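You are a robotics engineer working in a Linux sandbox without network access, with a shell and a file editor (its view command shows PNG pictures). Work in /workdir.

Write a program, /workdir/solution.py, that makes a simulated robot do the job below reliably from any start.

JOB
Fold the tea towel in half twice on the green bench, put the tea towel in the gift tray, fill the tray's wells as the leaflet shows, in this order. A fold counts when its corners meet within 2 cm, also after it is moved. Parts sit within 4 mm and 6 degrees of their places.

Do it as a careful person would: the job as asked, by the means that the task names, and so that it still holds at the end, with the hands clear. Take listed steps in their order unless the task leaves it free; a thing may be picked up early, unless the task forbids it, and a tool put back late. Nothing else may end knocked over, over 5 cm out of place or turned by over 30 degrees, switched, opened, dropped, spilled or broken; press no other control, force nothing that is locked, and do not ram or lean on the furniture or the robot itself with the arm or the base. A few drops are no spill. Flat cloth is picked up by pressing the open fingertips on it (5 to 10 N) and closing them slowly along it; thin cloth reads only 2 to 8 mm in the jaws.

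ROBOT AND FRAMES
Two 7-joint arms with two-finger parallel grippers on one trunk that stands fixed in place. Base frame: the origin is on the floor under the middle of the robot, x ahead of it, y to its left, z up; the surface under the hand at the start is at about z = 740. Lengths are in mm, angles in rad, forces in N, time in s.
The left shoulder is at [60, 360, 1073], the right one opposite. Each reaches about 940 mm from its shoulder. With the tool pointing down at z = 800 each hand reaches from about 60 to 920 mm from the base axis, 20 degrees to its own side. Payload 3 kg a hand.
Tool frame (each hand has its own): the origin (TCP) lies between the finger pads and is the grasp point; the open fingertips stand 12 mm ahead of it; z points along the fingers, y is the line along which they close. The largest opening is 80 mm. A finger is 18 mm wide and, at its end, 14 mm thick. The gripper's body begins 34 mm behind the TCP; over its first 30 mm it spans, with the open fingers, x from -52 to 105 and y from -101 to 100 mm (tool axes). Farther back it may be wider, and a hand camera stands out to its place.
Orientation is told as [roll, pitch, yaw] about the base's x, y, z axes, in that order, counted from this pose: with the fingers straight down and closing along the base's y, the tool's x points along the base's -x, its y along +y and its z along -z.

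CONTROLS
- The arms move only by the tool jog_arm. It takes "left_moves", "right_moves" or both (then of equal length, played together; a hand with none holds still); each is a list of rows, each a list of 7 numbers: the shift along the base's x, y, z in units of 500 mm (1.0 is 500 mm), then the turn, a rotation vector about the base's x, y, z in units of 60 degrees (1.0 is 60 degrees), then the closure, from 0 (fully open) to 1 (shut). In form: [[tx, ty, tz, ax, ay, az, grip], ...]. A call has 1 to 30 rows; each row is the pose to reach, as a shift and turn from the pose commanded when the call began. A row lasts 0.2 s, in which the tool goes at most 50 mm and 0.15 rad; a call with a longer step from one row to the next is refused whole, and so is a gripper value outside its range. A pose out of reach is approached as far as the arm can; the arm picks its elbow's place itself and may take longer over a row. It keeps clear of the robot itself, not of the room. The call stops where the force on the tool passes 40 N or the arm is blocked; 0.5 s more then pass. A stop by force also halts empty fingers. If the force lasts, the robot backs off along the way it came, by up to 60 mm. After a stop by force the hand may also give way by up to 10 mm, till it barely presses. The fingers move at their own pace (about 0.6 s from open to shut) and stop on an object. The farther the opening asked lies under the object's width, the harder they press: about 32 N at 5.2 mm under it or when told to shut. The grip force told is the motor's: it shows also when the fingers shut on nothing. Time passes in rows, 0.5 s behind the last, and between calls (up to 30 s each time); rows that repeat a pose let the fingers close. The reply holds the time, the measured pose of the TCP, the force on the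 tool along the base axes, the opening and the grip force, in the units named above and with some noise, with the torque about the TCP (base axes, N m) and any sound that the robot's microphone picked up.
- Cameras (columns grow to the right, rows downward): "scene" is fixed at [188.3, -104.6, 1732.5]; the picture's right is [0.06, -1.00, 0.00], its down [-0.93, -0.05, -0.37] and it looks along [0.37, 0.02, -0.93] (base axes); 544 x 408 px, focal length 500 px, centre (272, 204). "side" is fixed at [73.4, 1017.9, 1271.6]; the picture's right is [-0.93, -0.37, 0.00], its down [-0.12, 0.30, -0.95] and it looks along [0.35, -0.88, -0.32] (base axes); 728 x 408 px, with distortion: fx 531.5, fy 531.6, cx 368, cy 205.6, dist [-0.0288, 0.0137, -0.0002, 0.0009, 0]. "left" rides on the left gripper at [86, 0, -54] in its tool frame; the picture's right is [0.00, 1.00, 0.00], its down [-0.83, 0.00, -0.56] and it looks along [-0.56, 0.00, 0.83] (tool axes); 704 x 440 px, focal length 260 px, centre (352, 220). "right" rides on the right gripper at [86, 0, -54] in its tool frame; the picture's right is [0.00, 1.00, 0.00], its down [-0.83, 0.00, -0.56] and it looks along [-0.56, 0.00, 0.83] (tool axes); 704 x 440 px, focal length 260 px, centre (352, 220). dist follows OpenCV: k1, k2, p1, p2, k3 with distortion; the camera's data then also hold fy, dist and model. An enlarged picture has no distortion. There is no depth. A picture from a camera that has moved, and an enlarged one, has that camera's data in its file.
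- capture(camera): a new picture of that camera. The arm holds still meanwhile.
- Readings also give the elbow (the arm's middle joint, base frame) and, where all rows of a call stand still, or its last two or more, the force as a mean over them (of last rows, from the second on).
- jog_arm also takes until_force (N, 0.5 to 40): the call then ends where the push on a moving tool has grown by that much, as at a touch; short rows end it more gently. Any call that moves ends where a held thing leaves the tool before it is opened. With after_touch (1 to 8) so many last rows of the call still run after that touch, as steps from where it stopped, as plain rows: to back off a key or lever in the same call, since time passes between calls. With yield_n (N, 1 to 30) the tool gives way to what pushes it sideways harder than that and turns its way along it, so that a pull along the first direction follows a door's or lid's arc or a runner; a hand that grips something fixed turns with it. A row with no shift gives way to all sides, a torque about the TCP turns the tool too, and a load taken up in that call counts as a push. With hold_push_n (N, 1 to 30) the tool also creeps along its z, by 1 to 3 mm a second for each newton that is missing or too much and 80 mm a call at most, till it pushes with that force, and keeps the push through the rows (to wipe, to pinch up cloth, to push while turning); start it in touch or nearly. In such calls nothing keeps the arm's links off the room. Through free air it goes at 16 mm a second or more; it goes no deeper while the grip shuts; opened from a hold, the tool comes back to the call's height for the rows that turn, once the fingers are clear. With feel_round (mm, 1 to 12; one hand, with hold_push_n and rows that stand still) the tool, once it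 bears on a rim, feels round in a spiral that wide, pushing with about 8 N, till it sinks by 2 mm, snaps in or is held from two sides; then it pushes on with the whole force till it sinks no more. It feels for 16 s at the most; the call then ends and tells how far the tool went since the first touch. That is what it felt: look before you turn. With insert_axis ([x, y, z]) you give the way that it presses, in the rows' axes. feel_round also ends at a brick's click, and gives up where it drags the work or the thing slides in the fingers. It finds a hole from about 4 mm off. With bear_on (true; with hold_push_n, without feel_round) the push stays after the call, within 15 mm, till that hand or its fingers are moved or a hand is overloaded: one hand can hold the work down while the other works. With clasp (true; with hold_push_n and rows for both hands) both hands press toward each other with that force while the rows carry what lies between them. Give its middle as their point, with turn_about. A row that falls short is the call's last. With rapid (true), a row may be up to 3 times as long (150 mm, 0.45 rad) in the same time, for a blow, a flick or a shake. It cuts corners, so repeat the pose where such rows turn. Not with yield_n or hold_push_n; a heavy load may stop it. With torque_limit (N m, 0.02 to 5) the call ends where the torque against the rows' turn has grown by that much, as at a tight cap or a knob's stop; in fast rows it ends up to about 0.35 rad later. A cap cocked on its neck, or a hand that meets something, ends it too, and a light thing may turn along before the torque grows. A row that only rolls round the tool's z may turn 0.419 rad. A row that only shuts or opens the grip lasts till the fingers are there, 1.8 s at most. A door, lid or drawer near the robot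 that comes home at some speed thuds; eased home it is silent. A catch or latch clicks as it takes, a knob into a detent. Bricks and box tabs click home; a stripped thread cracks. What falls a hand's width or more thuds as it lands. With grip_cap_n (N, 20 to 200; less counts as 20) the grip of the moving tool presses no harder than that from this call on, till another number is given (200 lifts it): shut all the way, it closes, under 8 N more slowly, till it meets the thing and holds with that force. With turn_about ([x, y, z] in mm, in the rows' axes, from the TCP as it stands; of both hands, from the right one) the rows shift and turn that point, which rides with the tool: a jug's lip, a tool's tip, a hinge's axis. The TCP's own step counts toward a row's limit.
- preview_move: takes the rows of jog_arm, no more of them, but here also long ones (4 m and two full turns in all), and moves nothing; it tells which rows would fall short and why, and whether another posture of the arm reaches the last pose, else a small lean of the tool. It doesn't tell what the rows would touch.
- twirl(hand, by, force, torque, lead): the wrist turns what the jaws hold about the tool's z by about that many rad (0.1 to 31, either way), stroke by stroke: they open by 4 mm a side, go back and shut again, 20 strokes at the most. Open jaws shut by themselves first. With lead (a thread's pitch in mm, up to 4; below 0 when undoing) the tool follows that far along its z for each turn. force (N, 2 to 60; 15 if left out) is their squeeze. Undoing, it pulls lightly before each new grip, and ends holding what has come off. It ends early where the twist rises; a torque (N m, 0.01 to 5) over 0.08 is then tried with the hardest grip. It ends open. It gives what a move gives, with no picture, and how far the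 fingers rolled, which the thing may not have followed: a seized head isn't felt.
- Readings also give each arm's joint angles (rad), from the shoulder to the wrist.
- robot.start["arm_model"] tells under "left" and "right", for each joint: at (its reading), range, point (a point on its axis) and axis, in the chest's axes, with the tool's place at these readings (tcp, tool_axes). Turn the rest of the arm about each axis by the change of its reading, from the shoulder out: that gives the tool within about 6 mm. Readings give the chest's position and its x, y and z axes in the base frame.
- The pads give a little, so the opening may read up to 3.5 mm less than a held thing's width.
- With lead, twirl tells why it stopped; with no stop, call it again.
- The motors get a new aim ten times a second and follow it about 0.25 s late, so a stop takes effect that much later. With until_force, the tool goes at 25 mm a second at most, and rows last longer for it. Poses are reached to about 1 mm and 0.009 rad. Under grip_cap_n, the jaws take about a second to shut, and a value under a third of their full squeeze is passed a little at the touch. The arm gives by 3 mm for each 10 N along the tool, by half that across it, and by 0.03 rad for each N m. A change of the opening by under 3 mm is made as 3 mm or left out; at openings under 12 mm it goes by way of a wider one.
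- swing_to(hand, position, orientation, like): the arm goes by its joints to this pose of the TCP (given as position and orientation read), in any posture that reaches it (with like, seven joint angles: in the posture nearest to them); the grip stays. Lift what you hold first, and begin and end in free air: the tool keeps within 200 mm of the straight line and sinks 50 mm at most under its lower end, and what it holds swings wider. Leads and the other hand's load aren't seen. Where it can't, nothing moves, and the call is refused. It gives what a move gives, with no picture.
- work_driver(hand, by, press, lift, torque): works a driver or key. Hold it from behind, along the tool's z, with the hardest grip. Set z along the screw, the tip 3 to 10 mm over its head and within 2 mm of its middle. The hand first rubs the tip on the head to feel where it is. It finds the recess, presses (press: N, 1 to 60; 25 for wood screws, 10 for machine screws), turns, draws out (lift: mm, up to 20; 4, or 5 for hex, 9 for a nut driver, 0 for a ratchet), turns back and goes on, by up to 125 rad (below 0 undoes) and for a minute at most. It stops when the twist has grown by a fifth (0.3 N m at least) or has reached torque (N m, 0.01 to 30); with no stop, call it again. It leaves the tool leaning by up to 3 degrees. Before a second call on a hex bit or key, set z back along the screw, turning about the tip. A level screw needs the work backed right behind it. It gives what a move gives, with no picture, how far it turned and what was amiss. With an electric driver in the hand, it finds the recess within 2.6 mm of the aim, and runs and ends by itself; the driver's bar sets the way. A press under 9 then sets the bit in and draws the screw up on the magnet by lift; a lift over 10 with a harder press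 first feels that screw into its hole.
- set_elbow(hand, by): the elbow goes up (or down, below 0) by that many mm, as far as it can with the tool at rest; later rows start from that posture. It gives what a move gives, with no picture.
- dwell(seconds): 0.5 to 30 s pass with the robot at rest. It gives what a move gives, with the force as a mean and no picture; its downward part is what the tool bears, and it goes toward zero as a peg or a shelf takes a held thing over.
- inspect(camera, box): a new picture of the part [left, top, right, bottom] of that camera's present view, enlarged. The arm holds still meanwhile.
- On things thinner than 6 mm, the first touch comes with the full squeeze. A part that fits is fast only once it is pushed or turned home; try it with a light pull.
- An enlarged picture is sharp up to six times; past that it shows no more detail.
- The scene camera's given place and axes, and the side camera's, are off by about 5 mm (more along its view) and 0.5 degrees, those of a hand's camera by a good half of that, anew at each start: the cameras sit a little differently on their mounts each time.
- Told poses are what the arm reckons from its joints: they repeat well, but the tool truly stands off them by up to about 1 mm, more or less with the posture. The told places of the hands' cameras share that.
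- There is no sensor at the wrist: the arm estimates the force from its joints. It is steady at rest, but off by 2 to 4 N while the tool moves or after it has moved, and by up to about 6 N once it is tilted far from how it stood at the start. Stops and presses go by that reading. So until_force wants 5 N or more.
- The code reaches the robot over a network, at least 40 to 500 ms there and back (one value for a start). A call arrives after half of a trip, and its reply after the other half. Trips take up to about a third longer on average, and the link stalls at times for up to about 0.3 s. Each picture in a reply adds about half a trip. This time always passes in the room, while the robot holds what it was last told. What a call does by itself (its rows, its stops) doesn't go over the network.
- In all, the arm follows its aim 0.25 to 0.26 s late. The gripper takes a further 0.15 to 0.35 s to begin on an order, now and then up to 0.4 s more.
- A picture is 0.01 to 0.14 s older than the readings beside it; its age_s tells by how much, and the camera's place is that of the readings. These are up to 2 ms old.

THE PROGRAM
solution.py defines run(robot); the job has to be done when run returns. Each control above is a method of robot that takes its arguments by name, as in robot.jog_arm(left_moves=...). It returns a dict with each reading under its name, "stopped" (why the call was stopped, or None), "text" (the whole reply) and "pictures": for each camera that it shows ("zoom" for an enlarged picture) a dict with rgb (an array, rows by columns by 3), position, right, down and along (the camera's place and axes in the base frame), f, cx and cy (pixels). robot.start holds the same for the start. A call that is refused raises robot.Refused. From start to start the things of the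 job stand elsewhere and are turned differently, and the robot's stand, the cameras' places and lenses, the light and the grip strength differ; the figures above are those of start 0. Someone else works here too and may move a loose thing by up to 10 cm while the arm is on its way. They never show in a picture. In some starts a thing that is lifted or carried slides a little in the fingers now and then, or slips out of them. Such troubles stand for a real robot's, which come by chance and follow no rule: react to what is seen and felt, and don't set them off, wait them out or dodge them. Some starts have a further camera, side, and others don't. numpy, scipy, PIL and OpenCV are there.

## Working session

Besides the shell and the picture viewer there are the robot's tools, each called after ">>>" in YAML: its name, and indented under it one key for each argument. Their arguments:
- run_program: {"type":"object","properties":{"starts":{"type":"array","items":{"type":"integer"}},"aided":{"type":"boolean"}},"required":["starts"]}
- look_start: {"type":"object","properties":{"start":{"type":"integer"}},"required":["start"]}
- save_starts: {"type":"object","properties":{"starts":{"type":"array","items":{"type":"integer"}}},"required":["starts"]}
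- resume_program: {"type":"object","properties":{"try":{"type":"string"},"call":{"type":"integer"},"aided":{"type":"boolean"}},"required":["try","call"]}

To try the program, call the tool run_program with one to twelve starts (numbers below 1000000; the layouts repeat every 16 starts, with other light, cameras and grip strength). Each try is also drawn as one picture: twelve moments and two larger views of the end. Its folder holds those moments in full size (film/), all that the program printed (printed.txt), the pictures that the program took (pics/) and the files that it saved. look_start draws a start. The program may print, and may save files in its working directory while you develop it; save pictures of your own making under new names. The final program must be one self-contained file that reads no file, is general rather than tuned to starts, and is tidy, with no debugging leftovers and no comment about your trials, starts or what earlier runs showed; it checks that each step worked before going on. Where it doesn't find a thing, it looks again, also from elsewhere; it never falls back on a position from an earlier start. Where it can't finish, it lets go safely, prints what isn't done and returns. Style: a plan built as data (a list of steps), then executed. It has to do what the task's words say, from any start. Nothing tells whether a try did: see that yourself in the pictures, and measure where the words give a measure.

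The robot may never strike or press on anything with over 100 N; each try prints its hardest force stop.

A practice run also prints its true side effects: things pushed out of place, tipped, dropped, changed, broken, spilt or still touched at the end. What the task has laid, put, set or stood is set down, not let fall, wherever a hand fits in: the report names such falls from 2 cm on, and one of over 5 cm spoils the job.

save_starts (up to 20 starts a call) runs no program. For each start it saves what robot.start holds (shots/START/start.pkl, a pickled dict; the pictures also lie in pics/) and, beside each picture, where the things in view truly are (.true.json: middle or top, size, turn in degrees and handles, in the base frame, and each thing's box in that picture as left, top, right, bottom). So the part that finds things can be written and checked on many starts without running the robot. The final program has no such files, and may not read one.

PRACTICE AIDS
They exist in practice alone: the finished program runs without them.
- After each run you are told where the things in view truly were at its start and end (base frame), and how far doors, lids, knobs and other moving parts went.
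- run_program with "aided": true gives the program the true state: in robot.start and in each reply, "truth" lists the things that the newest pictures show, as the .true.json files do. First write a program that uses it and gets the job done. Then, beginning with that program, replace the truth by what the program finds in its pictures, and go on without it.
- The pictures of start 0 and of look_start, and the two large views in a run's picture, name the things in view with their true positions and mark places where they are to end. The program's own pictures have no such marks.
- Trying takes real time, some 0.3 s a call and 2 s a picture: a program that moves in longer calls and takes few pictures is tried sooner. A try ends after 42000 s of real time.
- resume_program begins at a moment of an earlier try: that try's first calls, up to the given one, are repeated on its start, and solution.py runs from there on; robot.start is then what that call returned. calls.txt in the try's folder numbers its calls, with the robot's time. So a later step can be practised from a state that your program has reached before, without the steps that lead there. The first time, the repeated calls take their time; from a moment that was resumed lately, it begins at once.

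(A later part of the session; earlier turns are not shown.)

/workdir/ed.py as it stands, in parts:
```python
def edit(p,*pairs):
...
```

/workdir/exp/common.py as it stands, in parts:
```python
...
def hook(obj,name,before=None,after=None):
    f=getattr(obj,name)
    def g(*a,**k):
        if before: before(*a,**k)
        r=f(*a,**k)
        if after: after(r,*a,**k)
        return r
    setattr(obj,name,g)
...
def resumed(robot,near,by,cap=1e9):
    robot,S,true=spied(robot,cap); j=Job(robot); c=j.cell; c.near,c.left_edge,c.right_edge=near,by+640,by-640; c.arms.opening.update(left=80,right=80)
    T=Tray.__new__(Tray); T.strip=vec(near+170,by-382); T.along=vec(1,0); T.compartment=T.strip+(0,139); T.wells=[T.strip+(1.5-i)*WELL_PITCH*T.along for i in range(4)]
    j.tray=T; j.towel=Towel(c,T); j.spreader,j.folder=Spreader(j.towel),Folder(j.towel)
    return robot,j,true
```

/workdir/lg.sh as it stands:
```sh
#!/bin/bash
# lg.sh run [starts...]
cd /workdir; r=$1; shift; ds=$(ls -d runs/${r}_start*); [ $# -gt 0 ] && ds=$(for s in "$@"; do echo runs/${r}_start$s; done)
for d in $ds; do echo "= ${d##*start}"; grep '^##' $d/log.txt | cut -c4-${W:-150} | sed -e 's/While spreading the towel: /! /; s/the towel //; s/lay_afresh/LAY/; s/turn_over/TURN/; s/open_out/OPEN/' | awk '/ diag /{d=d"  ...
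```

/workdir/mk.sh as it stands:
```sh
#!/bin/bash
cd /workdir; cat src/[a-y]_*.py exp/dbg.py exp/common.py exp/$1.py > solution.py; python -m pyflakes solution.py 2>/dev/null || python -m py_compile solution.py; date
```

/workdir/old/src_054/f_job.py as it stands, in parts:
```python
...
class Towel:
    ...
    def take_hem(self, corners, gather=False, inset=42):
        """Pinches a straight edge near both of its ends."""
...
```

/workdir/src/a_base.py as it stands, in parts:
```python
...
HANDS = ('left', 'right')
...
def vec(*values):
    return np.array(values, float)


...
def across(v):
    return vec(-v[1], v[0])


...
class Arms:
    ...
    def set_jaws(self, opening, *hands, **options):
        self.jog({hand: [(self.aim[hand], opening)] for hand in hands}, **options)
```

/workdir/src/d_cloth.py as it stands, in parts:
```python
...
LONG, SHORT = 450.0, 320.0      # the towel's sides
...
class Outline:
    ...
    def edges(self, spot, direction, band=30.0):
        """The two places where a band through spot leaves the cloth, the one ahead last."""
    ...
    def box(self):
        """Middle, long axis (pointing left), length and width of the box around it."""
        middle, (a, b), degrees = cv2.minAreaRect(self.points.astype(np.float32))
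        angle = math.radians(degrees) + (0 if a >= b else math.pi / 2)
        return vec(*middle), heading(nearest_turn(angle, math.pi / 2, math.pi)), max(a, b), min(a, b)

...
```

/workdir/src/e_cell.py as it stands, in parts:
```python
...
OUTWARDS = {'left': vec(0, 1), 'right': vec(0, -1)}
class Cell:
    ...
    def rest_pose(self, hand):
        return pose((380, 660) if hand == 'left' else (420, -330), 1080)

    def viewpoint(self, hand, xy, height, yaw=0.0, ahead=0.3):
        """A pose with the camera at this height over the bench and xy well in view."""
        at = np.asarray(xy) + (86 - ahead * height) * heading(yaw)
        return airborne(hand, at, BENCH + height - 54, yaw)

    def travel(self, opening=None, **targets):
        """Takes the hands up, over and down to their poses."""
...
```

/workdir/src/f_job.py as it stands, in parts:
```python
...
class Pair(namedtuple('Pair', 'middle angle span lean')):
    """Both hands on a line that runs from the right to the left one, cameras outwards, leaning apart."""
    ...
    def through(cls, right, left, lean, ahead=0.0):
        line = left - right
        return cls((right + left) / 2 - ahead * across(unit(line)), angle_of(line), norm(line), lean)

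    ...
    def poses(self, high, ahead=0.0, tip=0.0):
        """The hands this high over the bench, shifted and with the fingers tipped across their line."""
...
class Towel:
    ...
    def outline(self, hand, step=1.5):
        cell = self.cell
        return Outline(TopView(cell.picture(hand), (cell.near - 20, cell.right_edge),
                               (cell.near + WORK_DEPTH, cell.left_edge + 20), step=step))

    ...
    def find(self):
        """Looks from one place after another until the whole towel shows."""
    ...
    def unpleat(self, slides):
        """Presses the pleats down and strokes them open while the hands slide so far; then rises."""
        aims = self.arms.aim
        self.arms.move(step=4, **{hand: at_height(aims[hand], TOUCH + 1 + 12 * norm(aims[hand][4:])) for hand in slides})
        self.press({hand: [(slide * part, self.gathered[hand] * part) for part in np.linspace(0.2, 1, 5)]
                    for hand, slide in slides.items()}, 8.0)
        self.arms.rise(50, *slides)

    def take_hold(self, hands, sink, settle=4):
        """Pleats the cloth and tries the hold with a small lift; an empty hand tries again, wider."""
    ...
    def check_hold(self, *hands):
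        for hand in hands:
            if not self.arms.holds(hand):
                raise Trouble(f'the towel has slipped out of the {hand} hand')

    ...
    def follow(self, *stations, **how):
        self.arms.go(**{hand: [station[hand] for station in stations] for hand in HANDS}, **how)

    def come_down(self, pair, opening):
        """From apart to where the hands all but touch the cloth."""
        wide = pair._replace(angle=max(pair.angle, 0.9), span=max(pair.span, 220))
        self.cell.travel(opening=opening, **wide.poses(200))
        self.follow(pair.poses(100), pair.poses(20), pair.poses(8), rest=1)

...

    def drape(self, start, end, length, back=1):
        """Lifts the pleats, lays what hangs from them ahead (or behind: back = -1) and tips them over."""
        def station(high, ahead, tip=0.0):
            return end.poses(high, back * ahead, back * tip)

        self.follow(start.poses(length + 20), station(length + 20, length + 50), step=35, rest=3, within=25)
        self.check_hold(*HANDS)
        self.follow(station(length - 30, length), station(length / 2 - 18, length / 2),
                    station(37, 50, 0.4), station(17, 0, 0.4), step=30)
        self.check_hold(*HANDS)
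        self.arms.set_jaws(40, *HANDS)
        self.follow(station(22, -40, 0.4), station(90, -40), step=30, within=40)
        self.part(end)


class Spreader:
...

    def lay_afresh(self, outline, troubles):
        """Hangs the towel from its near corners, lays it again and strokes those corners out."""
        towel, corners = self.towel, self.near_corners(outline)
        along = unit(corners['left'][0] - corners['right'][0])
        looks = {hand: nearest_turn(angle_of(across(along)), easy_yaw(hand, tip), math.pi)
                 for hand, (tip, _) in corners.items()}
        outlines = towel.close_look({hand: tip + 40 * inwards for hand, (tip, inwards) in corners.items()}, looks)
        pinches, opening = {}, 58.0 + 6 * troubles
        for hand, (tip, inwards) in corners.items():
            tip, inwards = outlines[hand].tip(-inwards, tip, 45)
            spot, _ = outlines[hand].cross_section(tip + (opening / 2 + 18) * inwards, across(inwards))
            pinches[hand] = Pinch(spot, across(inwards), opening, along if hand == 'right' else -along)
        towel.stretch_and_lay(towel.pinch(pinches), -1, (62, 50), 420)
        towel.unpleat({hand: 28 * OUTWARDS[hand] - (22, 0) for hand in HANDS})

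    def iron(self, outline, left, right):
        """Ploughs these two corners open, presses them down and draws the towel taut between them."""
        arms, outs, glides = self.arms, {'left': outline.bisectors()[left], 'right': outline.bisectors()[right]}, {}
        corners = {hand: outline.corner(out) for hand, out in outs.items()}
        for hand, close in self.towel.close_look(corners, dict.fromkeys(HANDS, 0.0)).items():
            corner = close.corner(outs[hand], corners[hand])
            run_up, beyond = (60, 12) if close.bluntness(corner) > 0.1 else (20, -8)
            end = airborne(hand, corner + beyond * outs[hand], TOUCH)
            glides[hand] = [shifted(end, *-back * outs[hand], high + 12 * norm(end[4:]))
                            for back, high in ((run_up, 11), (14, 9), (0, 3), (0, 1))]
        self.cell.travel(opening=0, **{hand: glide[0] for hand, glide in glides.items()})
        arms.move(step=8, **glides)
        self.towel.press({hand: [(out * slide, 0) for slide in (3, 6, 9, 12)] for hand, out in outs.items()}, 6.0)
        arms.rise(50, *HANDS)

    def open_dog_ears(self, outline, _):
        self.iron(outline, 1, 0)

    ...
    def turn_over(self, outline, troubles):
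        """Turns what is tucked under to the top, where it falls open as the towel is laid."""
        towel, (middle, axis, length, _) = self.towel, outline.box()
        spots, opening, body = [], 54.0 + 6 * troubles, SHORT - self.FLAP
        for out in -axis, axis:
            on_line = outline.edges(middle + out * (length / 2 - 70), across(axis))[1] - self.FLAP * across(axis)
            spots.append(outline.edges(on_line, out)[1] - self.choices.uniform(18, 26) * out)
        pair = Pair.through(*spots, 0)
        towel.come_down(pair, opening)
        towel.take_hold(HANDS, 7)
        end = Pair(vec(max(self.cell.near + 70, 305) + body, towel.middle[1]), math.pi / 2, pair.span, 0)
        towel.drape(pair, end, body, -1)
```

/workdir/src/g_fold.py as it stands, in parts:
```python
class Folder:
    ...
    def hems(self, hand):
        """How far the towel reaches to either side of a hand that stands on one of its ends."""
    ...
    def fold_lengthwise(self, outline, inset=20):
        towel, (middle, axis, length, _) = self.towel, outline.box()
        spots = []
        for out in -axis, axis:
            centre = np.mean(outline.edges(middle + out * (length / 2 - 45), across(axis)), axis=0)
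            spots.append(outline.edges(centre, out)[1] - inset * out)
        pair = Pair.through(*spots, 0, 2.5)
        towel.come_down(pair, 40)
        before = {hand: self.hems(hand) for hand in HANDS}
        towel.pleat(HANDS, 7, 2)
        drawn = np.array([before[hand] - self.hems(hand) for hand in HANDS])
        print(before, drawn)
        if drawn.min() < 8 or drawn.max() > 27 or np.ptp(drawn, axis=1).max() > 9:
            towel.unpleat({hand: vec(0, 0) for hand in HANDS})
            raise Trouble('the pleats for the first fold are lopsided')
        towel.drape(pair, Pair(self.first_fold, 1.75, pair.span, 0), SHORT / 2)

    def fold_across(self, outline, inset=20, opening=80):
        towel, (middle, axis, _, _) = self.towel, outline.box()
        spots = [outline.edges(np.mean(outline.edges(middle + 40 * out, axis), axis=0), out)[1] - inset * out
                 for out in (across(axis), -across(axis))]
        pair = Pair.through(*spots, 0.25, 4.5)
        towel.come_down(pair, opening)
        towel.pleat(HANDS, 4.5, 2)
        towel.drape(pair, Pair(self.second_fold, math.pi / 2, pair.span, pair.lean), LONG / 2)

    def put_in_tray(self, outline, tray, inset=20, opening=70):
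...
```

```bash
cd /workdir && cat tv.py; cat fl.py; ls runs/072_start56 runs/072_start56/film runs/072_start56/pics | head -70; python tv.py 072 2 0.8 56:54,67
```

```text
# tv.py run cols step start:call,call ... : top views at these calls, with true corners
from dev import *
run,cols,step=sys.argv[1],int(sys.argv[2]),float(sys.argv[3]); ims=[]
def corners_at(r,c):
    L=open(f'runs/{r}/log.txt').read().split('\n'); i=[k for k,l in enumerate(L) if l.startswith(f'{c} ')][0]
    b=[l for l in L[:i+2] if l.startswith('      ')]
    return np.array([[float(v) for v in x.split()] for x in re.findall(r'\[([^\]]*)\]',b[-1])]) if b else None
if __name__=='__main__':
  for a in sys.argv[4:]:
    s,cs=a.split(':'); r=f'{run}_start{s}'; near,by=bench_of(r)
    for c in cs.split(','):
        p=P(pic_at(r,c)); o=Outline(TopView(p,(near-20,by-640),(near+428,by+660),step=1.5)); m=o.box()[0]
        v=TopView(p,m-(180,245),m+(180,245),step=step); im=np.clip(rgb_top(p,v)*1.2,0,255).astype(np.uint8)[:int(360/step),:int(490/step)].copy()
        C=corners_at(r,c)
        for q in ([] if C is None else C): mark(im,v,q,(255,0,0),3)
        ims.append(up(im,f'{s}#{c}'))
  ims+=[ims[0]*0]*(-len(ims)%cols); cv2.imwrite('v/a.png',np.vstack([np.hstack(ims[i:i+cols]) for i in range(0,len(ims),cols)])[...,::-1])
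from dev import *
run=sys.argv[1]; rows=[]
for d in sorted(glob.glob(f'runs/{run}_start*')):
    r=d.split('/')[1]; near,by=bench_of(r)
    for l in open(d+'/log.txt'):
        m=re.match(r'## #(\d+) \d+s (\S+) \d+x\d+ a(\d+) \S+ (.*)',l)
        if m and int(m[3])>=95 and m[2]=='lay_afresh':
            o=Outline(TopView(P(pic_at(r,m[1])),(near-20,by-640),(near+428,by+660),step=1.5))
            mid,ax,L,W=o.box(); ac=across(ax)
            c=[]
            for a,b in (-1,1),(1,1),(-1,-1),(1,-1):
                s=o.points@(a*ax+b*ac); c.append(o.points[s>s.max()-3].mean(0))
            f=lambda i,j,n:round(n-norm(c[i]-c[j]))
            reach=[round(770-np.ptp(o.points@(ax+b*ac))) for b in(1,-1)]
            print(r[9:],m[1],f"a{m[3]} N{f(0,1,450)} F{f(2,3,450)} R{f(0,2,320)} L{f(1,3,320)} D{f(0,3,552)},{f(1,2,552)} fill",[round(o.fill(x,30),2) for x in c],'| true',m[4])
runs/072_start56:
calls.txt
film
film.png
log.txt
pics
printed.txt
solution.py
views.png

runs/072_start56/film:
00_504s.png
01_504s.png
02_539s.png
03_539s.png
04_569s.png
05_569s.png
06_608s.png
07_608s.png
08_642s.png
09_642s.png
10_673s.png
11_673s.png

runs/072_start56/pics:
255_right.json
255_right.png
257_right.json
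257_right.png
259_left.json
259_left.png
260_right.json
260_right.png
266_right.json
266_right.png
279_right.json
279_right.png
281_left.json
281_left.png
282_right.json
282_right.png
289_left.json
289_left.png
290_right.json
290_right.png
296_right.json
296_right.png
299_left.json
299_left.png
300_right.json
300_right.png
304_left.json
304_left.png
305_right.json
305_right.png
312_right.json
312_right.png
326_right.json
326_right.png
```

View /workdir/v/a.png

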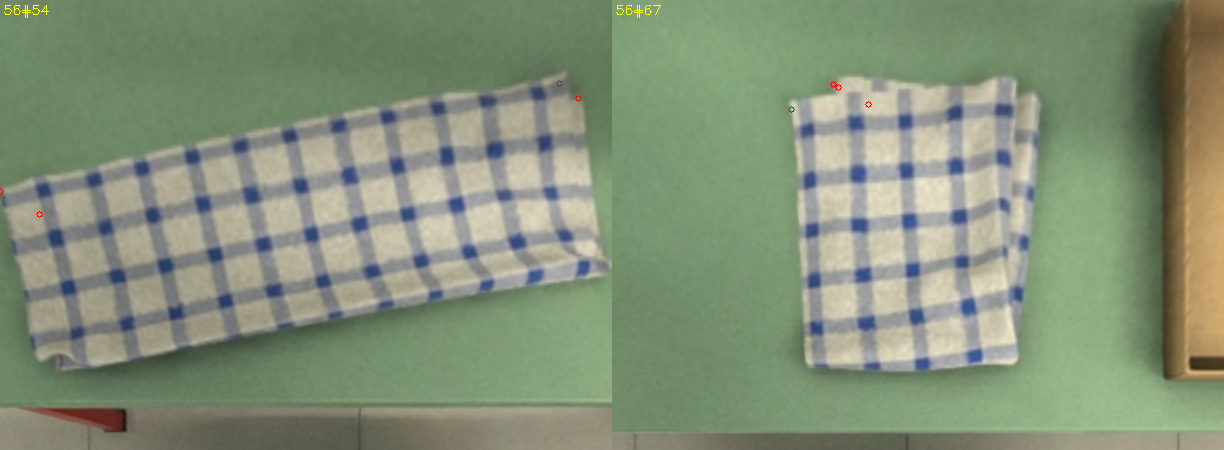

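```bash
cd /workdir && ls -lt --time-style=+%d_%H:%M exp | awk '{printf "%s@%s ",$7,$6}'; echo; for r in $(seq -w 003 052); do for d in runs/${r}_start*; do [ -f $d/printed.txt ] && echo "$(basename $d) $(date -r $d/printed.txt +%d_%H:%M) $(grep -ai -E 'gap|fold' $d/printed.txt | tail -1 | cut -c1-150)"; break; done; done
```

```text
@ x3.py@03_09:56 x1.py@03_09:43 common.py@03_09:36 x2.py@03_09:32 w1.py@03_07:30 v3.py@03_07:26 v2.py@03_07:22 v1.py@03_07:16 m1.py@03_06:08 u3.py@03_05:53 u4.py@03_05:38 dbg.py@03_05:38 u2.py@03_02:21 u1.py@03_01:47 t5.py@03_01:13 h5.py@03_01:07 h4.py@03_01:03 h3.py@03_00:54 h2.py@03_00:44 g9.py@03_00:17 h1.py@02_23:02 g8.py@02_22:45 g7.py@02_22:33 g6.py@02_22:26 g5.py@02_22:17 g4.py@02_22:11 g3.py@02_22:05 g2.py@02_21:56 g1.py@02_21:42 f3.py@02_21:25 f2.py@02_21:01 p1.py@02_20:52 s2.py@02_20:44 f1.py@02_09:37 t4.py@02_05:54 t3.py@02_04:44 t2.py@02_04:23 t1.py@02_03:55 s1.py@02_03:50 e14.py@02_03:40 e13.py@02_03:36 e12.py@02_03:28 e11.py@02_03:24 e10.py@02_03:20 lib.py@02_03:20 e9.py@02_03:18 e8.py@02_03:12 e7.py@02_03:10 e6.py@02_03:07 e5.py@02_02:59 e4.py@02_02:55 e3.py@02_02:45 e2.py@02_02:40 e1.py@02_02:35 
003_start0 02_02:37 
004_start0 02_02:44 
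005_start0 02_02:53 
006_start0 02_02:58 
007_start0 02_03:04 
008_start0 02_03:09 
009_start0 02_03:12 [fold] t=149.7 w=50  | l [449 399 1000] F[-1 -1 -0] w79.9 | r [496 207 759] F[-0 -1 1] w0.0
010_start0 02_03:16 [fold] t=195.8 w=131  | l [603 198 762] F[1 -2 -0] w2.5 | r [399 -250 999] F[1 0 0] w79.9
011_start0 02_03:19     gaps {'01': 318, '02': 334, '03': 22, '12': 16, '13': 301, '23': 317}
012_start0 02_03:23     gaps {'01': 47, '02': 72, '03': 110, '12': 43, '13': 134, '23': 115}
013_start0 02_03:26     gaps {'01': 318, '02': 334, '03': 22, '12': 16, '13': 301, '23': 317}
014_start0 02_03:31     gaps {'01': 315, '02': 329, '03': 36, '12': 15, '13': 287, '23': 300}
015_start0 02_03:39     gaps {'01': 50, '02': 38, '03': 34, '12': 33, '13': 28, '23': 13}
016_start0 02_03:41 
018_start12 02_03:48 
019_start1 02_03:50 
020_start0 02_04:00 
021_start0 02_04:24 
022_start0 02_04:46 
023_start0 02_04:49 
024_start0 02_04:51 
025_start0 02_05:10 
026_start0 02_05:55 
027_start22 02_09:38 
028_start1 02_20:45 
029_start12 02_20:54 
030_start22 02_21:01 
031_start22 02_21:25 
032_start22 02_21:45   File "solution.py", line 786, in fold_lengthwise
033_start22 02_21:46 
034_start22 02_21:57 
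035_start22 02_22:05 
036_start22 02_22:11 
037_start22 02_22:17 
038_start22 02_22:23 
039_start22 02_22:26 
040_start22 02_22:32 
041_start22 02_22:34 
042_start22 02_22:39 
043_start22 02_22:45 
044_start22 02_22:51 
045_start22 02_22:53 
046_start22 02_23:01 
047_start22 02_23:04 
048_start22 03_00:03     c,a,sep=take(*sp,W2,0.28); vgaps(robot,'pinched')
049_start22 03_00:17 
050_start22 03_00:44 
051_start22 03_01:00 
052_start22 03_01:03 
```

```bash
cd /workdir && for r in 030 031 033 034 035 036 037 038 039 040 041 042 043 044 045 046 047 048 049 050 051 052; do echo "-- $r: $(grep -av '^ *$' runs/${r}_start22/printed.txt | wc -l) $(grep -av '^ *$' runs/${r}_start22/printed.txt | tail -2 | cut -c1-170 | tr '\n' '~')"; done; cat exp/h2.py | head -60
```

```text
-- 030: 0 
-- 031: 0 
-- 033: 0 
-- 034: 0 
-- 035: 0 
-- 036: 0 
-- 037: 0 
-- 038: 0 
-- 039: 0 
-- 040: 14     raise Trouble(f'the {hand} hand stayed {miss:.0f} mm short: {stopped}')~<run_path>.Trouble: the left hand stayed 143 mm short: None~
-- 041: 14     raise Trouble(f'the {hand} hand stayed {miss:.0f} mm short: {stopped}')~<run_path>.Trouble: the left hand stayed 138 mm short: None~
-- 042: 11     raise Trouble(f'the {hand} hand stayed {miss:.0f} mm short: {stopped}')~<run_path>.Trouble: the right hand stayed 270 mm short: None~
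-- 043: 0 
-- 044: 13 (600, 0) 120 out0:ok out0.2:ok out0.35:ok side0:ok side0.3:ok in0.6:pre?~(600, 0) 150 out0:ok out0.2:ok out0.35:400? side0:190A side0.3:ok in0.6:pre?~
-- 045: 16 135 out 0.35 None [] left hand would fall short: row 3, 4, 5, 6, 7, 8, 9, 10, 11, 12, 13, 14, 15, 16, 17, 18, 19, 26 (row 3: joint 2, 4 at its end (1 is at the shoulder);~135 side 0.3 None [] left hand would fall short: row 3, 4, 5, 6, 7, 8, 9, 10, 11, 12, 13, 14, 15, 16, 17, 18, 25, 26 (row 3: joint 2, 4 at its end (1 is at the shoulder);~
-- 046: 20 [560.   0.] 0.25 45:ok 30:ok 15:ok 0:ok~[560.   0.] 0.25 135:['stopped in row 7 (right hand): the force on the tool passed its limit at 44 N (the readings are from after the stop); the commanded pose is now the~
-- 047: 16 0 0.3 [480. 215.] hi (100, 75) lo (100, 60) [[307, 509, 1227], [272, -173, 1236]] []~0 0.3 [480.  80.] hi (100, 100) lo (100, 90) [[352, 429, 1203], [286, -260, 1287]] []~
-- 048: 17     raise Trouble(f'the {hand} hand stayed {miss:.0f} mm short: {stopped}')~<run_path>.Trouble: the left hand stayed 50 mm short: None~
-- 049: 0 
-- 050: 0 
-- 051: 20     raise Trouble(f'the {hand} hand stayed {miss:.0f} mm short: {stopped}')~<run_path>.Trouble: the left hand stayed 450 mm short: None~
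-- 052: 0 
def run(robot):
    robot,cell,t,A,note,look,flat=harness(robot,True); H='left'
    cell.travel(right=cell.rest_pose('right'))
    for s,w,push,ins in ((0,80,7,20),(-56,80,7,20),(52,80,7,20),(-108,80,7,12),(100,80,5,20),(0,72,7,20),(-56,80,10,28),(52,80,7,12)):
        c=robot.cor[:,:2]; a=c[np.argsort(c[:,1])]; R,L=a[:2].mean(0),a[2:].mean(0); ax=unit(L-R); d=-across(ax); spot=(R+L)/2+s*ax-d*ins
        p=pose(spot,TOUCH+8,angle_of(d)-math.pi,-d*0.27); A.go(opening=w,rest=1,left=[at_height(p,max(830,A.aim[H][2])),shifted(p,dz=30),p]); c0=robot.cor.copy()
        t.press({H:[(vec(0,0),w/2),(vec(0,0),0)]},push=push,settle=4); w1=A.width(H); mv=((robot.cor-c0)[:,:2]@ax).round().tolist(); z=A.aim[H].copy()
        A.move(step=15,rest=2,left=shifted(z,dz=30)); w2=A.width(H); robot.inspect(camera=H,box=[232,190,472,380])
        A.move(step=15,left=shifted(z,dz=4)); t.press({H:[(vec(0,0),w/2),(vec(0,0),w)]},push=push); A.move(left=shifted(A.aim[H],dz=60))
        print(s,w,push,ins,'->',w1,w2,mv,'after',((robot.cor-c0)[:,:2]@ax).round().tolist(),robot.T['tea towel'][0]['top_z'])
```

```bash
cd /workdir && sed -n '/^39 /,/^55 /p' runs/072_start56/log.txt | sed 's/ J[-0-9.,]*//g' | cut -c1-170; tail -3 runs/072_start56/calls.txt | cut -c1-150; python - <<'E'
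import pickle,glob,json
for s in (56,53,37,39,22):
    print(s, [f.split('/')[-1] for f in glob.glob(f'runs/0*_start{s}/pics/000_*.png')][:4])
E
```

```text
39 capture find>overview>outline
## #39 589s smooth 465x333 a105 k2.0 N-6 F-6 R-6 L-2 z[4,11,6,0] FLAT
40 jog_arm fold_lengthwise>come_down>travel t=594  | l [599 474 952] F[0 -1 2] w39.9 | r [600 54 951] F[2 1 1] w39.5
41 jog_arm fold_lengthwise>come_down>follow t=596  | l [599 474 760] F[1 0 1] w39.9 | r [599 54 759] F[2 1 2] w39.5
42 capture fold_lengthwise>fold_lengthwise>hems
43 capture fold_lengthwise>fold_lengthwise>hems
44 jog_arm fold_lengthwise>fold_lengthwise>pleat t=597  | l [600 474 754] F[0 -0 4] w39.9 | r [600 54 754] F[2 -1 4] w39.5
45 jog_arm fold_lengthwise>pleat>press t=608  | l [600 474 753] F[0 -4 9] w2.7 | r [601 55 754] F[1 2 9] w2.3
      [739 496 741] [455 490 753] [452 33 745] [745 39 748] open 0.91 top 754.0
46 capture fold_lengthwise>fold_lengthwise>hems
47 capture fold_lengthwise>fold_lengthwise>hems
## #47 608s {'left': ([155. , 171.5]), 'right': ([174. , 164.5])} [[14.5 18.8] [18.5 12.5]]
## #47 608s  pleats [2.7, 2.3]
48 jog_arm fold_lengthwise>drape>follow t=612  | l [608 404 932] F[1 -2 -0] w2.3 | r [683 -10 930] F[1 4 -0] w2.3
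      [607 426 773] [584 401 778] [697 -34 774] [706 -17 771] open 0.11 top 931.0
49 jog_arm fold_lengthwise>drape>follow t=616  | l [402 366 769] F[1 -1 1] w2.3 | r [476 -47 768] F[2 2 1] w2.3
      [542 413 741] [524 382 741] [615 -50 741] [627 -35 750] open 0.51 top 767.0
50 jog_arm fold_lengthwise>drape>set_jaws t=617  | l [402 366 769] F[1 0 1] w40.3 | r [476 -48 767] F[0 -1 0] w40.3
      [540 409 741] [522 378 741] [615 -53 741] [627 -38 750] open 0.51 top 761.0
51 jog_arm fold_lengthwise>drape>follow t=619  | l [362 359 842] F[0 0 1] w40.3 | r [437 -55 840] F[2 1 1] w40.3
52 jog_arm fold_lengthwise>drape>part t=621  | l [402 367 1002] F[-0 -0 -1] w80.2 | r [477 -48 1000] F[2 2 1] w80.2
53 jog_arm fold_lengthwise>overview>travel t=625  | l [379 660 1079] F[0 -1 1] w80.2 | r [395 158 1103] F[1 -1 2] w80.2
54 capture fold_lengthwise>overview>outline
## #54 625s first fold [471. 167.] GAPS 21 36 [12,15,9] [0,0,0]
55 jog_arm fold_across>come_down>travel t=630  | l [583 248 952] F[0 -0 1] w80.2 | r [445 74 950] F[1 0 1] w80.2
277 670.3 s swing_to
278 672.4 s swing_to
279 672.5 s capture
56 ['000_scene.png', '000_left.png', '000_right.png', '000_side.png']
53 ['000_scene.png', '000_left.png', '000_right.png', '000_side.png']
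37 ['000_scene.png', '000_left.png', '000_right.png', '000_side.png']
39 ['000_scene.png', '000_left.png', '000_right.png', '000_side.png']
22 []
```

```bash
cd /workdir && for r in 062 067; do W=90 ./lg.sh $r | grep -E '^=|OPEN|TURN|LAY' | awk '/^=/{printf "\n%s",$2;n=0;next} n<4{n++; printf " | %s %s %s %s",substr($2,1,1),$4,$6$7,$10}'; done; echo; for d in runs/067_start*; do echo -n "${d##*start}:$(grep -c ' lower ' $d/log.txt)@$(grep -m1 '^## .* start ' $d/log.txt | awk '{print $3}') "; done
```

```text
32 | O a79 N35F34 z[0,0,0,1] | L a91 N31F8 z[0,1,0,5] | T a67 N4F27 z[12,3,0,1] | L a65 N25F30 z[10,6,0,1]
33 | O a88 N2F11 z[0,0,0,12] | L a95 N8F-2 z[6,4,0,6] | T a95 N6F-0 z[1,4,0,5] | T a95 N4F2 z[1,0,0,6]
34 | O a78 N18F44 z[17,2,0,0] | L a36 N243F196 z[20,0,0,0] | O a27 N390F379 z[6,27,17,0] | O a84 N50F20 z[7,0,20,0]
35 | O a72 N44F19 z[0,0,10,8] | L a81 N32F3 z[-16,0,5,5] | T a81 N32F4 z[-16,0,5,7] | T a80 N33F7 z[-16,0,5,14]
36 | O a33 N109F29 z[6,18,0,0] | O a57 N154F329 z[6,0,9,0] | O a89 N2F13 z[2,0,6,0] | L a99 N7F31 z[6,11,6,0]
37 | O a31 N320F361 z[0,0,1,0] | O a75 N4F28 z[0,0,20,0] | L a97 N9F12 z[2,0,2,0] | T a96 N-2F12 z[0,0,1,0]
39 | O a88 N-1F17 z[2,0,0,10] | L a99 N12F4 z[11,1,1,2] | T a74 N-3F2 z[0,7,10,2] | L a102 N-0F-4 z[7,3,3,1]
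41 | O a82 N16F15 z[0,0,0,10] | L a84 N19F12 z[7,18,0,0] | T a68 N-7F61 z[0,0,14,1] | L a99 N22F-1 z[0,27,1,8]
42 | O a62 N328F-91 z[0,0,0,3] | O a34 N386F369 z[0,4,0,2] | O a84 N43F26 z[0,0,0,9] | L a89 N11F46 z[0,1,1,0]
44 | O a46 N254F-43 z[5,0,12,0] | O a88 N18F9 z[6,0,0,4] | L a97 N18F1 z[9,0,0,5] | T a30 N176F233 z[0,0,0,1]
46 | O a84 N17F13 z[0,7,0,19] | L a95 N3F7 z[1,15,0,7] | T a76 N-6F1 z[0,1,2,12] | L a101 N7F-2 z[6,2,0,2]
47 | O a57 N-57F321 z[18,0,0,9] | O a83 N44F13 z[20,0,0,1] | L a88 N89F19 z[20,0,0,0] | T a71 N10F84 z[10,16,22,10]
48 | O a70 N51F25 z[0,0,0,8] | L a89 N42F19 z[0,0,10,0] | T a71 N9F6 z[15,3,3,2] | L a70 N25F10 z[15,10,8,2]
49 | O a89 N6F24 z[11,0,0,2] | L a100 N-0F3 z[10,0,0,7] | T a79 N-4F2 z[0,0,12,2] | L a53 N286F421 z[12,2,23,0]
50 | O a77 N65F10 z[0,0,0,0] | L a86 N13F8 z[0,0,0,0] | T a66 N-5F7 z[0,3,5,2] | L a64 N10F11 z[0,1,6,3]
51 | O a36 N93F244 z[1,20,0,0] | O a27 N372F208 z[0,0,12,0] | O a22 N303F392 z[1,1,0,0] | O a53 N-103F304 z[3,0,0,13]
52 | O a84 N20F22 z[0,0,0,4] | L a86 N23F14 z[0,0,0,0] | L a84 N35F-3 z[10,0,0,0] | T a66 N-3F9 z[0,7,5,3]
53 | O a89 N-6F18 z[0,0,17,2] | L a101 N6F1 z[9,0,17,10] | L a52 N446F439 z[12,2,18,0] | O a44 N77F106 z[3,3,9,0]
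54 | O a46 N148F68 z[0,3,14,9] | O a81 N66F43 z[5,2,3,2] | T a72 N-0F16 z[0,0,9,4] | L a70 N15F12 z[2,0,9,2]
55 | O a47 N146F132 z[0,0,0,5] | O a80 N92F45 z[0,0,0,18] | L a19 N371F407 z[0,0,4,2] | O a23 N338F407 z[12,1,8,0]
56 | O a88 N2F9 z[0,2,2,0] | L a90 N9F7 z[0,2,2,0] | L a99 N6F16 z[1,8,5,0] | T a74 N12F2 z[1,15,3,3]
57 | O a76 N79F28 z[0,0,0,14] | T a52 N166F163 z[0,0,1,17] | O a84 N29F74 z[0,3,0,7] | L a83 N28F66 z[0,9,0,4]
58 | O a81 N34F26 z[0,0,0,13] | L a90 N59F34 z[0,0,3,7] | T a68 N2F9 z[20,1,12,4] | L a66 N18F10 z[19,1,12,9]
59 | O a54 N-19F236 z[0,48,0,13] | O a84 N2F19 z[1,3,1,0] | L a96 N6F33 z[20,0,0,8] | T a73 N19F8 z[23,6,10,6]
48:3@217s 49:3@296s 50:3@228s 51:5@350s 52:2@166s 53:4@283s 54:4@258s 55:4@250s 56:3@204s 57:4@262s 58:3@296s 59:3@221s 
```

```bash
cd /workdir && cp -r src old/src_072 && cat ed.py && python - <<'E'
from ed import edit
edit('src/f_job.py',
(('    def drape(self, start, end, length, back=1):','        self.arms.set_jaws(40, *HANDS)\n'),
'''    def land(self, start, end, length, back=1):
        """Lifts the pleats and sweeps the hem in low over the bench, ahead of them (behind: back = -1)."""
        self.follow(start.poses(length + 30), end.poses(length + 30, back * (length + 105)), step=35, rest=3, within=25)
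        self.check_hold(*HANDS)
        self.follow(*(end.poses(length + high, back * (length + ahead)) for high, ahead in ((10, 100), (-28, -8))),
                    end.poses(60, back * 78))

    def drape(self, start, end, length, back=1):
        """Lays what hangs from the pleats and tips them over."""
        def station(high, ahead, tip=0.0):
            return end.poses(high, back * ahead, back * tip)

        self.land(start, end, length, back)
        self.follow(station(37, 50, 0.4), station(17, 0, 0.4), step=30)
        self.check_hold(*HANDS)
'''),
(('    def lay_afresh(self, outline, troubles):','    def iron(self'),
'''    def take_hem(self, outline, flap, inset, opening):
        """Pleats both ends of a line that runs this far from the near hem."""
        middle, axis, length, _ = outline.box()
        spots = []
        for out in -axis, axis:
            on_line = outline.edges(middle + out * (length / 2 - 60), across(axis))[1] - flap * across(axis)
            spots.append(outline.edges(on_line, out)[1] - inset * out)
        pair = Pair.through(*spots, 0)
        self.towel.come_down(pair, opening)
        self.towel.take_hold(HANDS, 7)
        return pair

    def lay_afresh(self, outline, troubles):
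        """Hangs the towel from its near hem, lays it again and strokes that hem out."""
        towel, flap = self.towel, 38.0 + 3 * troubles
        pair = self.take_hem(outline, flap, 30, 46.0 + 6 * troubles)
        end = Pair(vec(towel.hems[-1] + flap + 31, towel.middle[1]), math.pi / 2, pair.span, 0)
        towel.land(pair, end, SHORT - flap - 18)
        towel.follow(end.poses(24, 25), end.poses(14, 0), step=30)
        towel.check_hold(*HANDS)
        towel.unpleat({hand: 3 * OUTWARDS[hand] - (towel.gathered[hand] / 2 + 4, 0) for hand in HANDS})

'''),
(('        towel, (middle, axis, length, _) = self.towel, outline.box()\n        spots, opening, body','        towel.drape(pair, end, body, -1)'),
'''        towel, body = self.towel, SHORT - self.FLAP
        pair = self.take_hem(outline, self.FLAP, self.choices.uniform(18, 26), 54.0 + 6 * troubles)
        end = Pair(vec(max(self.cell.near + 85, 305) + body, towel.middle[1]), math.pi / 2, pair.span, 0)
'''),
('towel.drape(pair, end, body, -1)','towel.drape(pair, end, body - 20, -1)'))
edit('src/g_fold.py',('pair.span, 0), SHORT / 2)','pair.span, 0), SHORT / 2 - 13)'),('pair.lean), LONG / 2)','pair.lean), LONG / 2 - 22)'))
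E
sed -n '/def land/,/^class Spreader/p' src/f_job.py; sed -n '/def turn_over/,$p' src/f_job.py
```

```text
def edit(p,*pairs):
    s=open(p).read()
    for a,b in pairs:
        if isinstance(a,tuple):
            i=s.index(a[0]); j=s.index(a[1],i) if a[1] else len(s); s=s[:i]+b+s[j:]
        else:
            assert s.count(a)==1,(p,a,s.count(a)); s=s.replace(a,b)
    open(p,'w').write(s)
    def land(self, start, end, length, back=1):
        """Lifts the pleats and sweeps the hem in low over the bench, ahead of them (behind: back = -1)."""
        self.follow(start.poses(length + 30), end.poses(length + 30, back * (length + 105)), step=35, rest=3, within=25)
        self.check_hold(*HANDS)
        self.follow(*(end.poses(length + high, back * (length + ahead)) for high, ahead in ((10, 100), (-28, -8))),
                    end.poses(60, back * 78))

    def drape(self, start, end, length, back=1):
        """Lays what hangs from the pleats and tips them over."""
        def station(high, ahead, tip=0.0):
            return end.poses(high, back * ahead, back * tip)

        self.land(start, end, length, back)
        self.follow(station(37, 50, 0.4), station(17, 0, 0.4), step=30)
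        self.check_hold(*HANDS)
        self.arms.set_jaws(40, *HANDS)
        self.follow(station(22, -40, 0.4), station(90, -40), step=30, within=40)
        self.part(end)


class Spreader:
    def turn_over(self, outline, troubles):
        """Turns what is tucked under to the top, where it falls open as the towel is laid."""
        towel, body = self.towel, SHORT - self.FLAP
        pair = self.take_hem(outline, self.FLAP, self.choices.uniform(18, 26), 54.0 + 6 * troubles)
        end = Pair(vec(max(self.cell.near + 85, 305) + body, towel.middle[1]), math.pi / 2, pair.span, 0)
        towel.drape(pair, end, body - 20, -1)
```

```bash
cd /workdir && sed -i 's|LONG / 2 - 22)|LONG / 2 - 30)|' src/g_fold.py && cat runs/067_start56/pics/000_side.json | tr -d ' \n' | cut -c1-400; echo; cat >> exp/common.py <<'E'
SIDE56=None
def side(robot,xyz,half,cam=None):
    d=cam or SIDE56; v=np.asarray(xyz,float)-d['position']; z=v@d['along']; u=d['cx']+d['f']*(v@d['right'])/z; w=d['cy']+d['f']*(v@d['down'])/z; h=d['f']*half/z
    try: robot.inspect(camera='side',box=[max(0,int(u-h*1.4)),max(0,int(w-h)),min(727,int(u+h*1.4)),min(407,int(w+h))])
    except robot.Refused as e: print('side',e)
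E
cat > zm.py <<'E'
# zm.py rundir cols width [indices] : montage of the enlarged pictures of a try
import sys,glob,cv2,numpy as np
fs=sorted(glob.glob(f'runs/{sys.argv[1]}/pics/*zoom*.png')); cols,W=int(sys.argv[2]),int(sys.argv[3])
if len(sys.argv)>4: fs=[fs[int(i)] for i in sys.argv[4].split(',')]
ims=[]
for f in fs:
    im=cv2.imread(f); im=cv2.resize(im,(W,int(W*im.shape[0]/im.shape[1])),interpolation=cv2.INTER_AREA); c=np.zeros((int(W*0.72),W,3),np.uint8); c[:len(im)]=im[:len(c)]; cv2.putText(c,f.split('/')[-1][:3],(3,12),0,0.45,(0,255,255)); ims.append(c)
ims+=[ims[0]*0]*(-len(ims)%cols); cv2.imwrite('v/a.png',np.vstack([np.hstack(ims[i:i+cols]) for i in range(0,len(ims),cols)])); print(len(fs))
E
python - <<'E'
import json
d=json.load(open('/workdir/runs/067_start56/pics/000_side.json')); print({k:d[k] for k in d if k in('position','right','down','along','f','cx','cy')})
E
```

```text
{"position":[194.1,699.7,1229.0],"right":[-0.8881,-0.4597,0.0],"down":[-0.1921,0.3712,-0.9085],"along":[0.4176,-0.8068,-0.4179],"f":484.0,"cx":368.0,"cy":205.6,"fy":484.1,"dist":[-0.0288,0.0137,-0.0002,0.0009,0],"model":"radial","age_s":0.043}

{'position': [194.1, 699.7, 1229.0], 'right': [-0.8881, -0.4597, 0.0], 'down': [-0.1921, 0.3712, -0.9085], 'along': [0.4176, -0.8068, -0.4179], 'f': 484.0, 'cx': 368.0, 'cy': 205.6}
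```

```bash
cd /workdir && cat > exp/x4.py <<'E'
SIDE56={'position': [194.1, 699.7, 1229.0], 'right': [-0.8881, -0.4597, 0.0], 'down': [-0.1921, 0.3712, -0.9085], 'along': [0.4176, -0.8068, -0.4179], 'f': 484.0, 'cx': 368.0, 'cy': 205.6}
def run(robot):
    robot,j,true=resumed(robot,380,0); S=j.spreader; T=j.towel; c=j.cell
    def shots(xy,tag):
        c.travel(left=c.rest_pose('left'),right=c.viewpoint('right',xy,230,0,0.67)); robot.inspect(camera='right',box=[177,80,527,300]); side(robot,[*xy,745],130); print(tag,true(gap))
    try:
        S.open_dog_ears(T.find(),0); S.lay_afresh(T.find(),0); j.outline=T.find()
        def hang(*a):
            for h in HANDS: robot.inspect(camera=h,box=[172,110,532,370])
        hook(Towel,'check_hold',before=hang)
        for f in j.fold_lengthwise,j.fold_across:
            try: f()
            except Trouble as e: print(e)
            shots(j.outline.middle,'SHOT')
        j.folder.put_in_tray(j.outline,j.tray); shots(j.tray.compartment,'TRAY')
    except Exception: print('CRASH',traceback.format_exc()[-140:])
E
./mk.sh x4
```

```text
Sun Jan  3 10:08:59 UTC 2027
```

>>> resume_program:
  try: "067_start56"
  call: 212
  aided: true

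```text
start 56: the program ran to its end; ended at 681 s after 82 calls; force stops 0; side effects: none; picture: runs/073_start56/film.png
truly, at the start (base frame, mm): tea towel middle [589.0, 253.0, 759.0], its own corners [[551.0, 177.0, 741.0], [627.0, 156.0, 741.0], [574.0, 331.0, 741.0], [508.0, 360.0, 741.0]], 26% lying open; green bench top [745.0, 0.0, 740.0], turned 90.0 degrees; gift tray top [550.0, -243.0, 744.0], turned 90.0 degrees; copper cup middle [661.0, -60.0, 770.0], turned 137.0 degrees; copper cup middle [758.0, -225.0, 770.0], turned -139.0 degrees; tea tin middle [805.0, -10.0, 775.0], turned 116.0 degrees; pocket flask middle [778.0, -418.0, 820.0], turned 134.0 degrees; gift tray middle [550.0, -280.0, 757.0], turned -90.0 degrees; gift leaflet middle [988.0, -21.0, 873.0], turned -88.0 degrees
truly, at the end (base frame, mm): tea towel middle [559.0, -245.0, 751.0], its own corners [[649.0, -164.0, 745.0], [662.0, -174.0, 759.0], [675.0, -190.0, 753.0], [661.0, -173.0, 764.0]], 24% lying open; green bench top [745.0, 0.0, 740.0], turned 90.0 degrees; gift tray top [550.0, -243.0, 744.0], turned 90.0 degrees; copper cup middle [560.0, -566.0, 770.0], turned 139.0 degrees; copper cup middle [758.0, -225.0, 770.0], turned -139.0 degrees; tea tin middle [650.0, -567.0, 775.0], turned 118.0 degrees; pocket flask middle [440.0, -567.0, 820.0], turned 133.0 degrees; gift tray middle [550.0, -280.0, 757.0], turned -90.0 degrees
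```

```bash
cd /workdir; ./lg.sh 073; python zm.py 073_start56 4 380
```

```text
= 56
#2 start 461x254 a74 k2.7 N12 F2 R161 L213 z[1,15,3,3] 
#11 open_dog_ears 464x253 a75 k2.1 N-2 F1 R158 L199 z[3,15,3,4] 
#24 LAY 464x332 a104 k2.2 N-3 F-0 R2 L1 z[1,12,7,0] FLAT g[46,46]
#32 {'left': ([156.5, 172.5]), 'right': ([172. , 163.8])} [[13.  20. ] [18.8 12.8]]
#44 first fold [464. 166.] GAPS 5 21 [12,10,14] [2,4,3] p[2.3,2.7]
#47 SHOT GAPS 5 21 [12,10,14] [2,4,3]
#65 second fold [237. 192.] GAP 42 [[-8,22,3],[8,-18,6],[3,0,17],[-3,-4,18]] p[7.6,3.8]
#65 after the second fold measures 237 by 192 mm
#68 SHOT GAP 42 [[-8,22,3],[8,-18,6],[3,0,17],[-3,-4,18]]
#82 TRAY GAP 38 [[-13,11,5],[13,-15,13],[0,1,19],[-1,2,24]]
16
```

View /workdir/v/a.png

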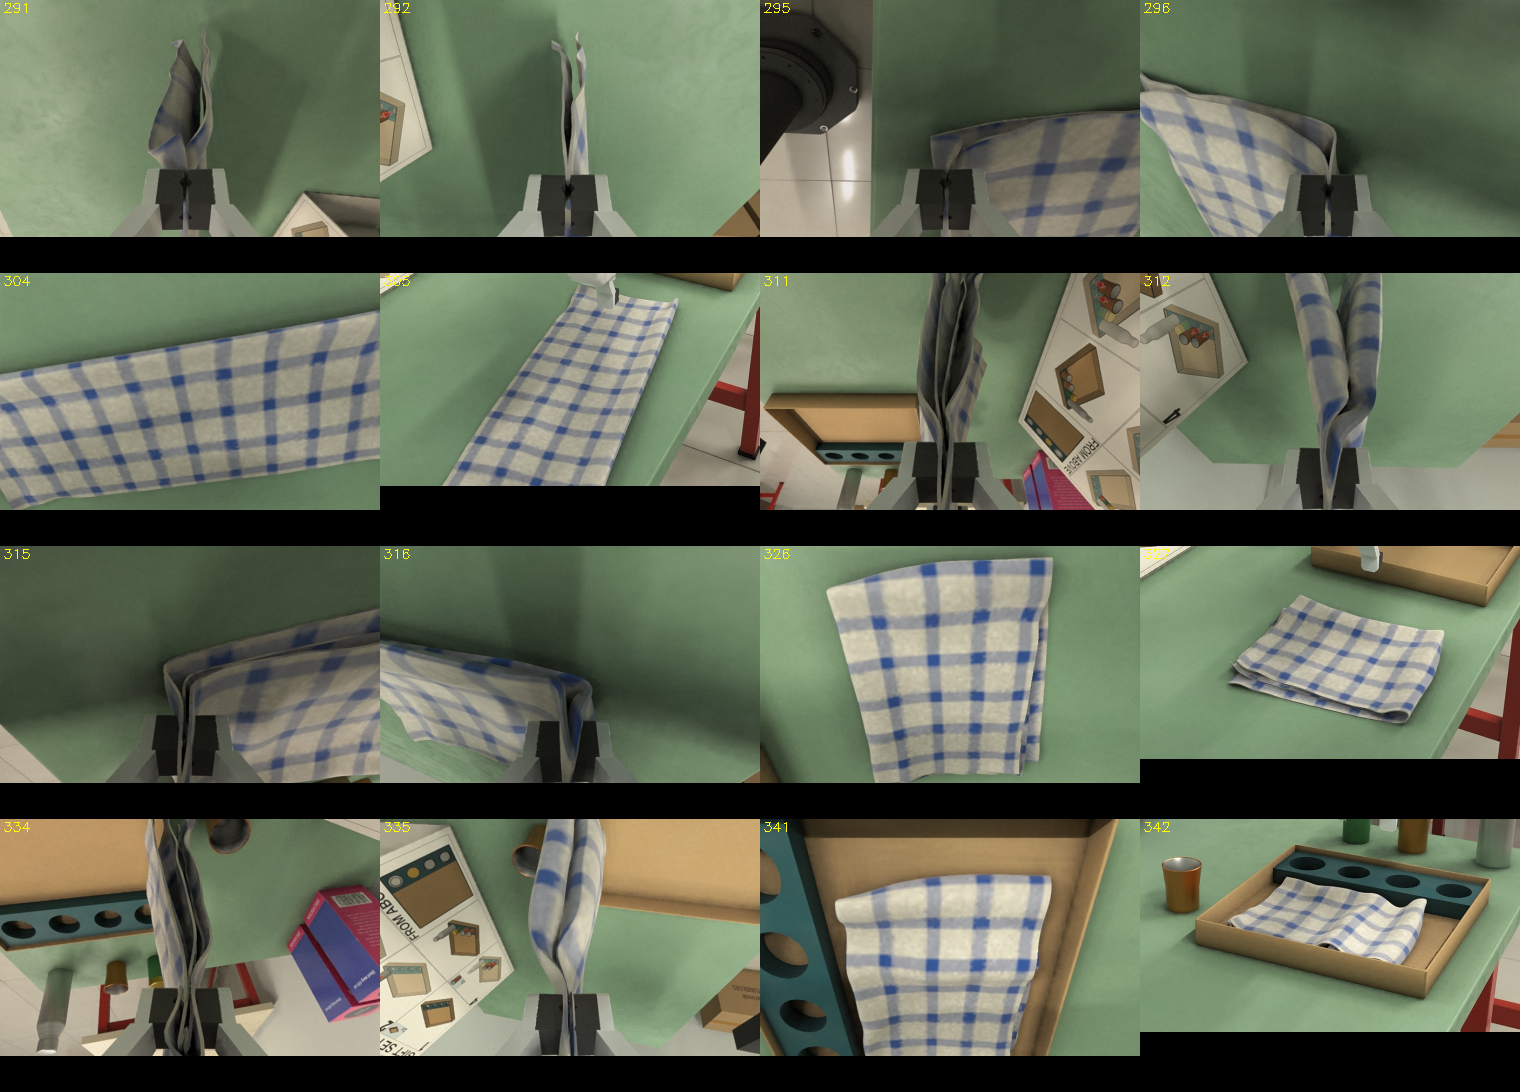

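```bash
cd /workdir && sed -n '/^44 /,/^62 /p' runs/073_start56/log.txt | sed 's/ J[-0-9.,]*//g' | cut -c1-150; python zm.py 073_start56 2 760 6,7,8,11
```

```text
44 capture fold_lengthwise>overview>outline
## #44 597s first fold [464. 166.] GAPS 5 21 [12,10,14] [2,4,3]
45 jog_arm shots>travel t=599  | l [379 660 1079] F[2 -1 0] w80.2 | r [444 173 914] F[1 2 1] w80.2
46 inspect shots
47 inspect shots>side
## #47 599s SHOT GAPS 5 21 [12,10,14] [2,4,3]
48 jog_arm fold_across>come_down>travel t=605  | l [580 257 952] F[0 -0 1] w80.2 | r [445 84 951] F[2 -0 1] w80.2
49 jog_arm fold_across>come_down>follow t=607  | l [572 182 760] F[-0 0 2] w80.2 | r [453 158 759] F[2 2 1] w80.2
50 jog_arm fold_across>fold_across>pleat t=608  | l [572 182 756] F[-0 1 4] w80.2 | r [453 158 756] F[2 0 4] w80.2
51 jog_arm fold_across>pleat>press t=617  | l [573 182 758] F[1 1 9] w7.6 | r [454 159 756] F[2 2 10] w3.8
      [561 381 744] [558 378 741] [605 -3 741] [615 7 755] open 0.42 top 775.0
## #51 617s  pleats [7.6, 3.8]
52 jog_arm drape>land>follow t=623  | l [749 131 977] F[-0 -2 -1] w4.6 | r [749 9 975] F[1 5 1] w3.4
      [743 162 771] [767 149 772] [770 125 769] [784 134 786] open 0.07 top 995.0
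53 inspect drape>land>hang
      [748 162 771] [771 148 772] [775 124 769] [789 133 786] open 0.07 top 995.0
54 inspect drape>land>hang
      [739 162 771] [760 150 771] [766 125 768] [780 136 785] open 0.06 top 995.0
55 jog_arm drape>land>follow t=625  | l [526 131 812] F[2 -2 1] w4.6 | r [526 9 810] F[2 2 2] w3.4
      [670 166 743] [680 144 756] [687 128 744] [676 143 756] open 0.21 top 830.0
56 jog_arm fold_across>drape>follow t=627  | l [448 130 770] F[3 -3 2] w4.6 | r [450 8 768] F[2 4 0] w3.4
      [621 173 743] [632 151 757] [637 134 746] [625 148 758] open 0.24 top 786.0
57 inspect fold_across>drape>hang
58 inspect fold_across>drape>hang
59 jog_arm fold_across>drape>set_jaws t=629  | l [449 132 769] F[1 -1 0] w39.5 | r [449 9 768] F[1 2 1] w40.3
60 jog_arm fold_across>drape>follow t=631  | l [409 132 842] F[-0 -0 -0] w39.5 | r [409 8 840] F[3 0 1] w40.3
61 jog_arm fold_across>drape>part t=633  | l [448 236 1002] F[1 -2 -1] w79.4 | r [449 -96 1000] F[3 0 1] w80.2
62 jog_arm fold_across>overview>travel t=636  | l [378 660 1079] F[1 -2 1] w79.4 | r [434 70 1103] F[2 0 0] w80.2
4
```

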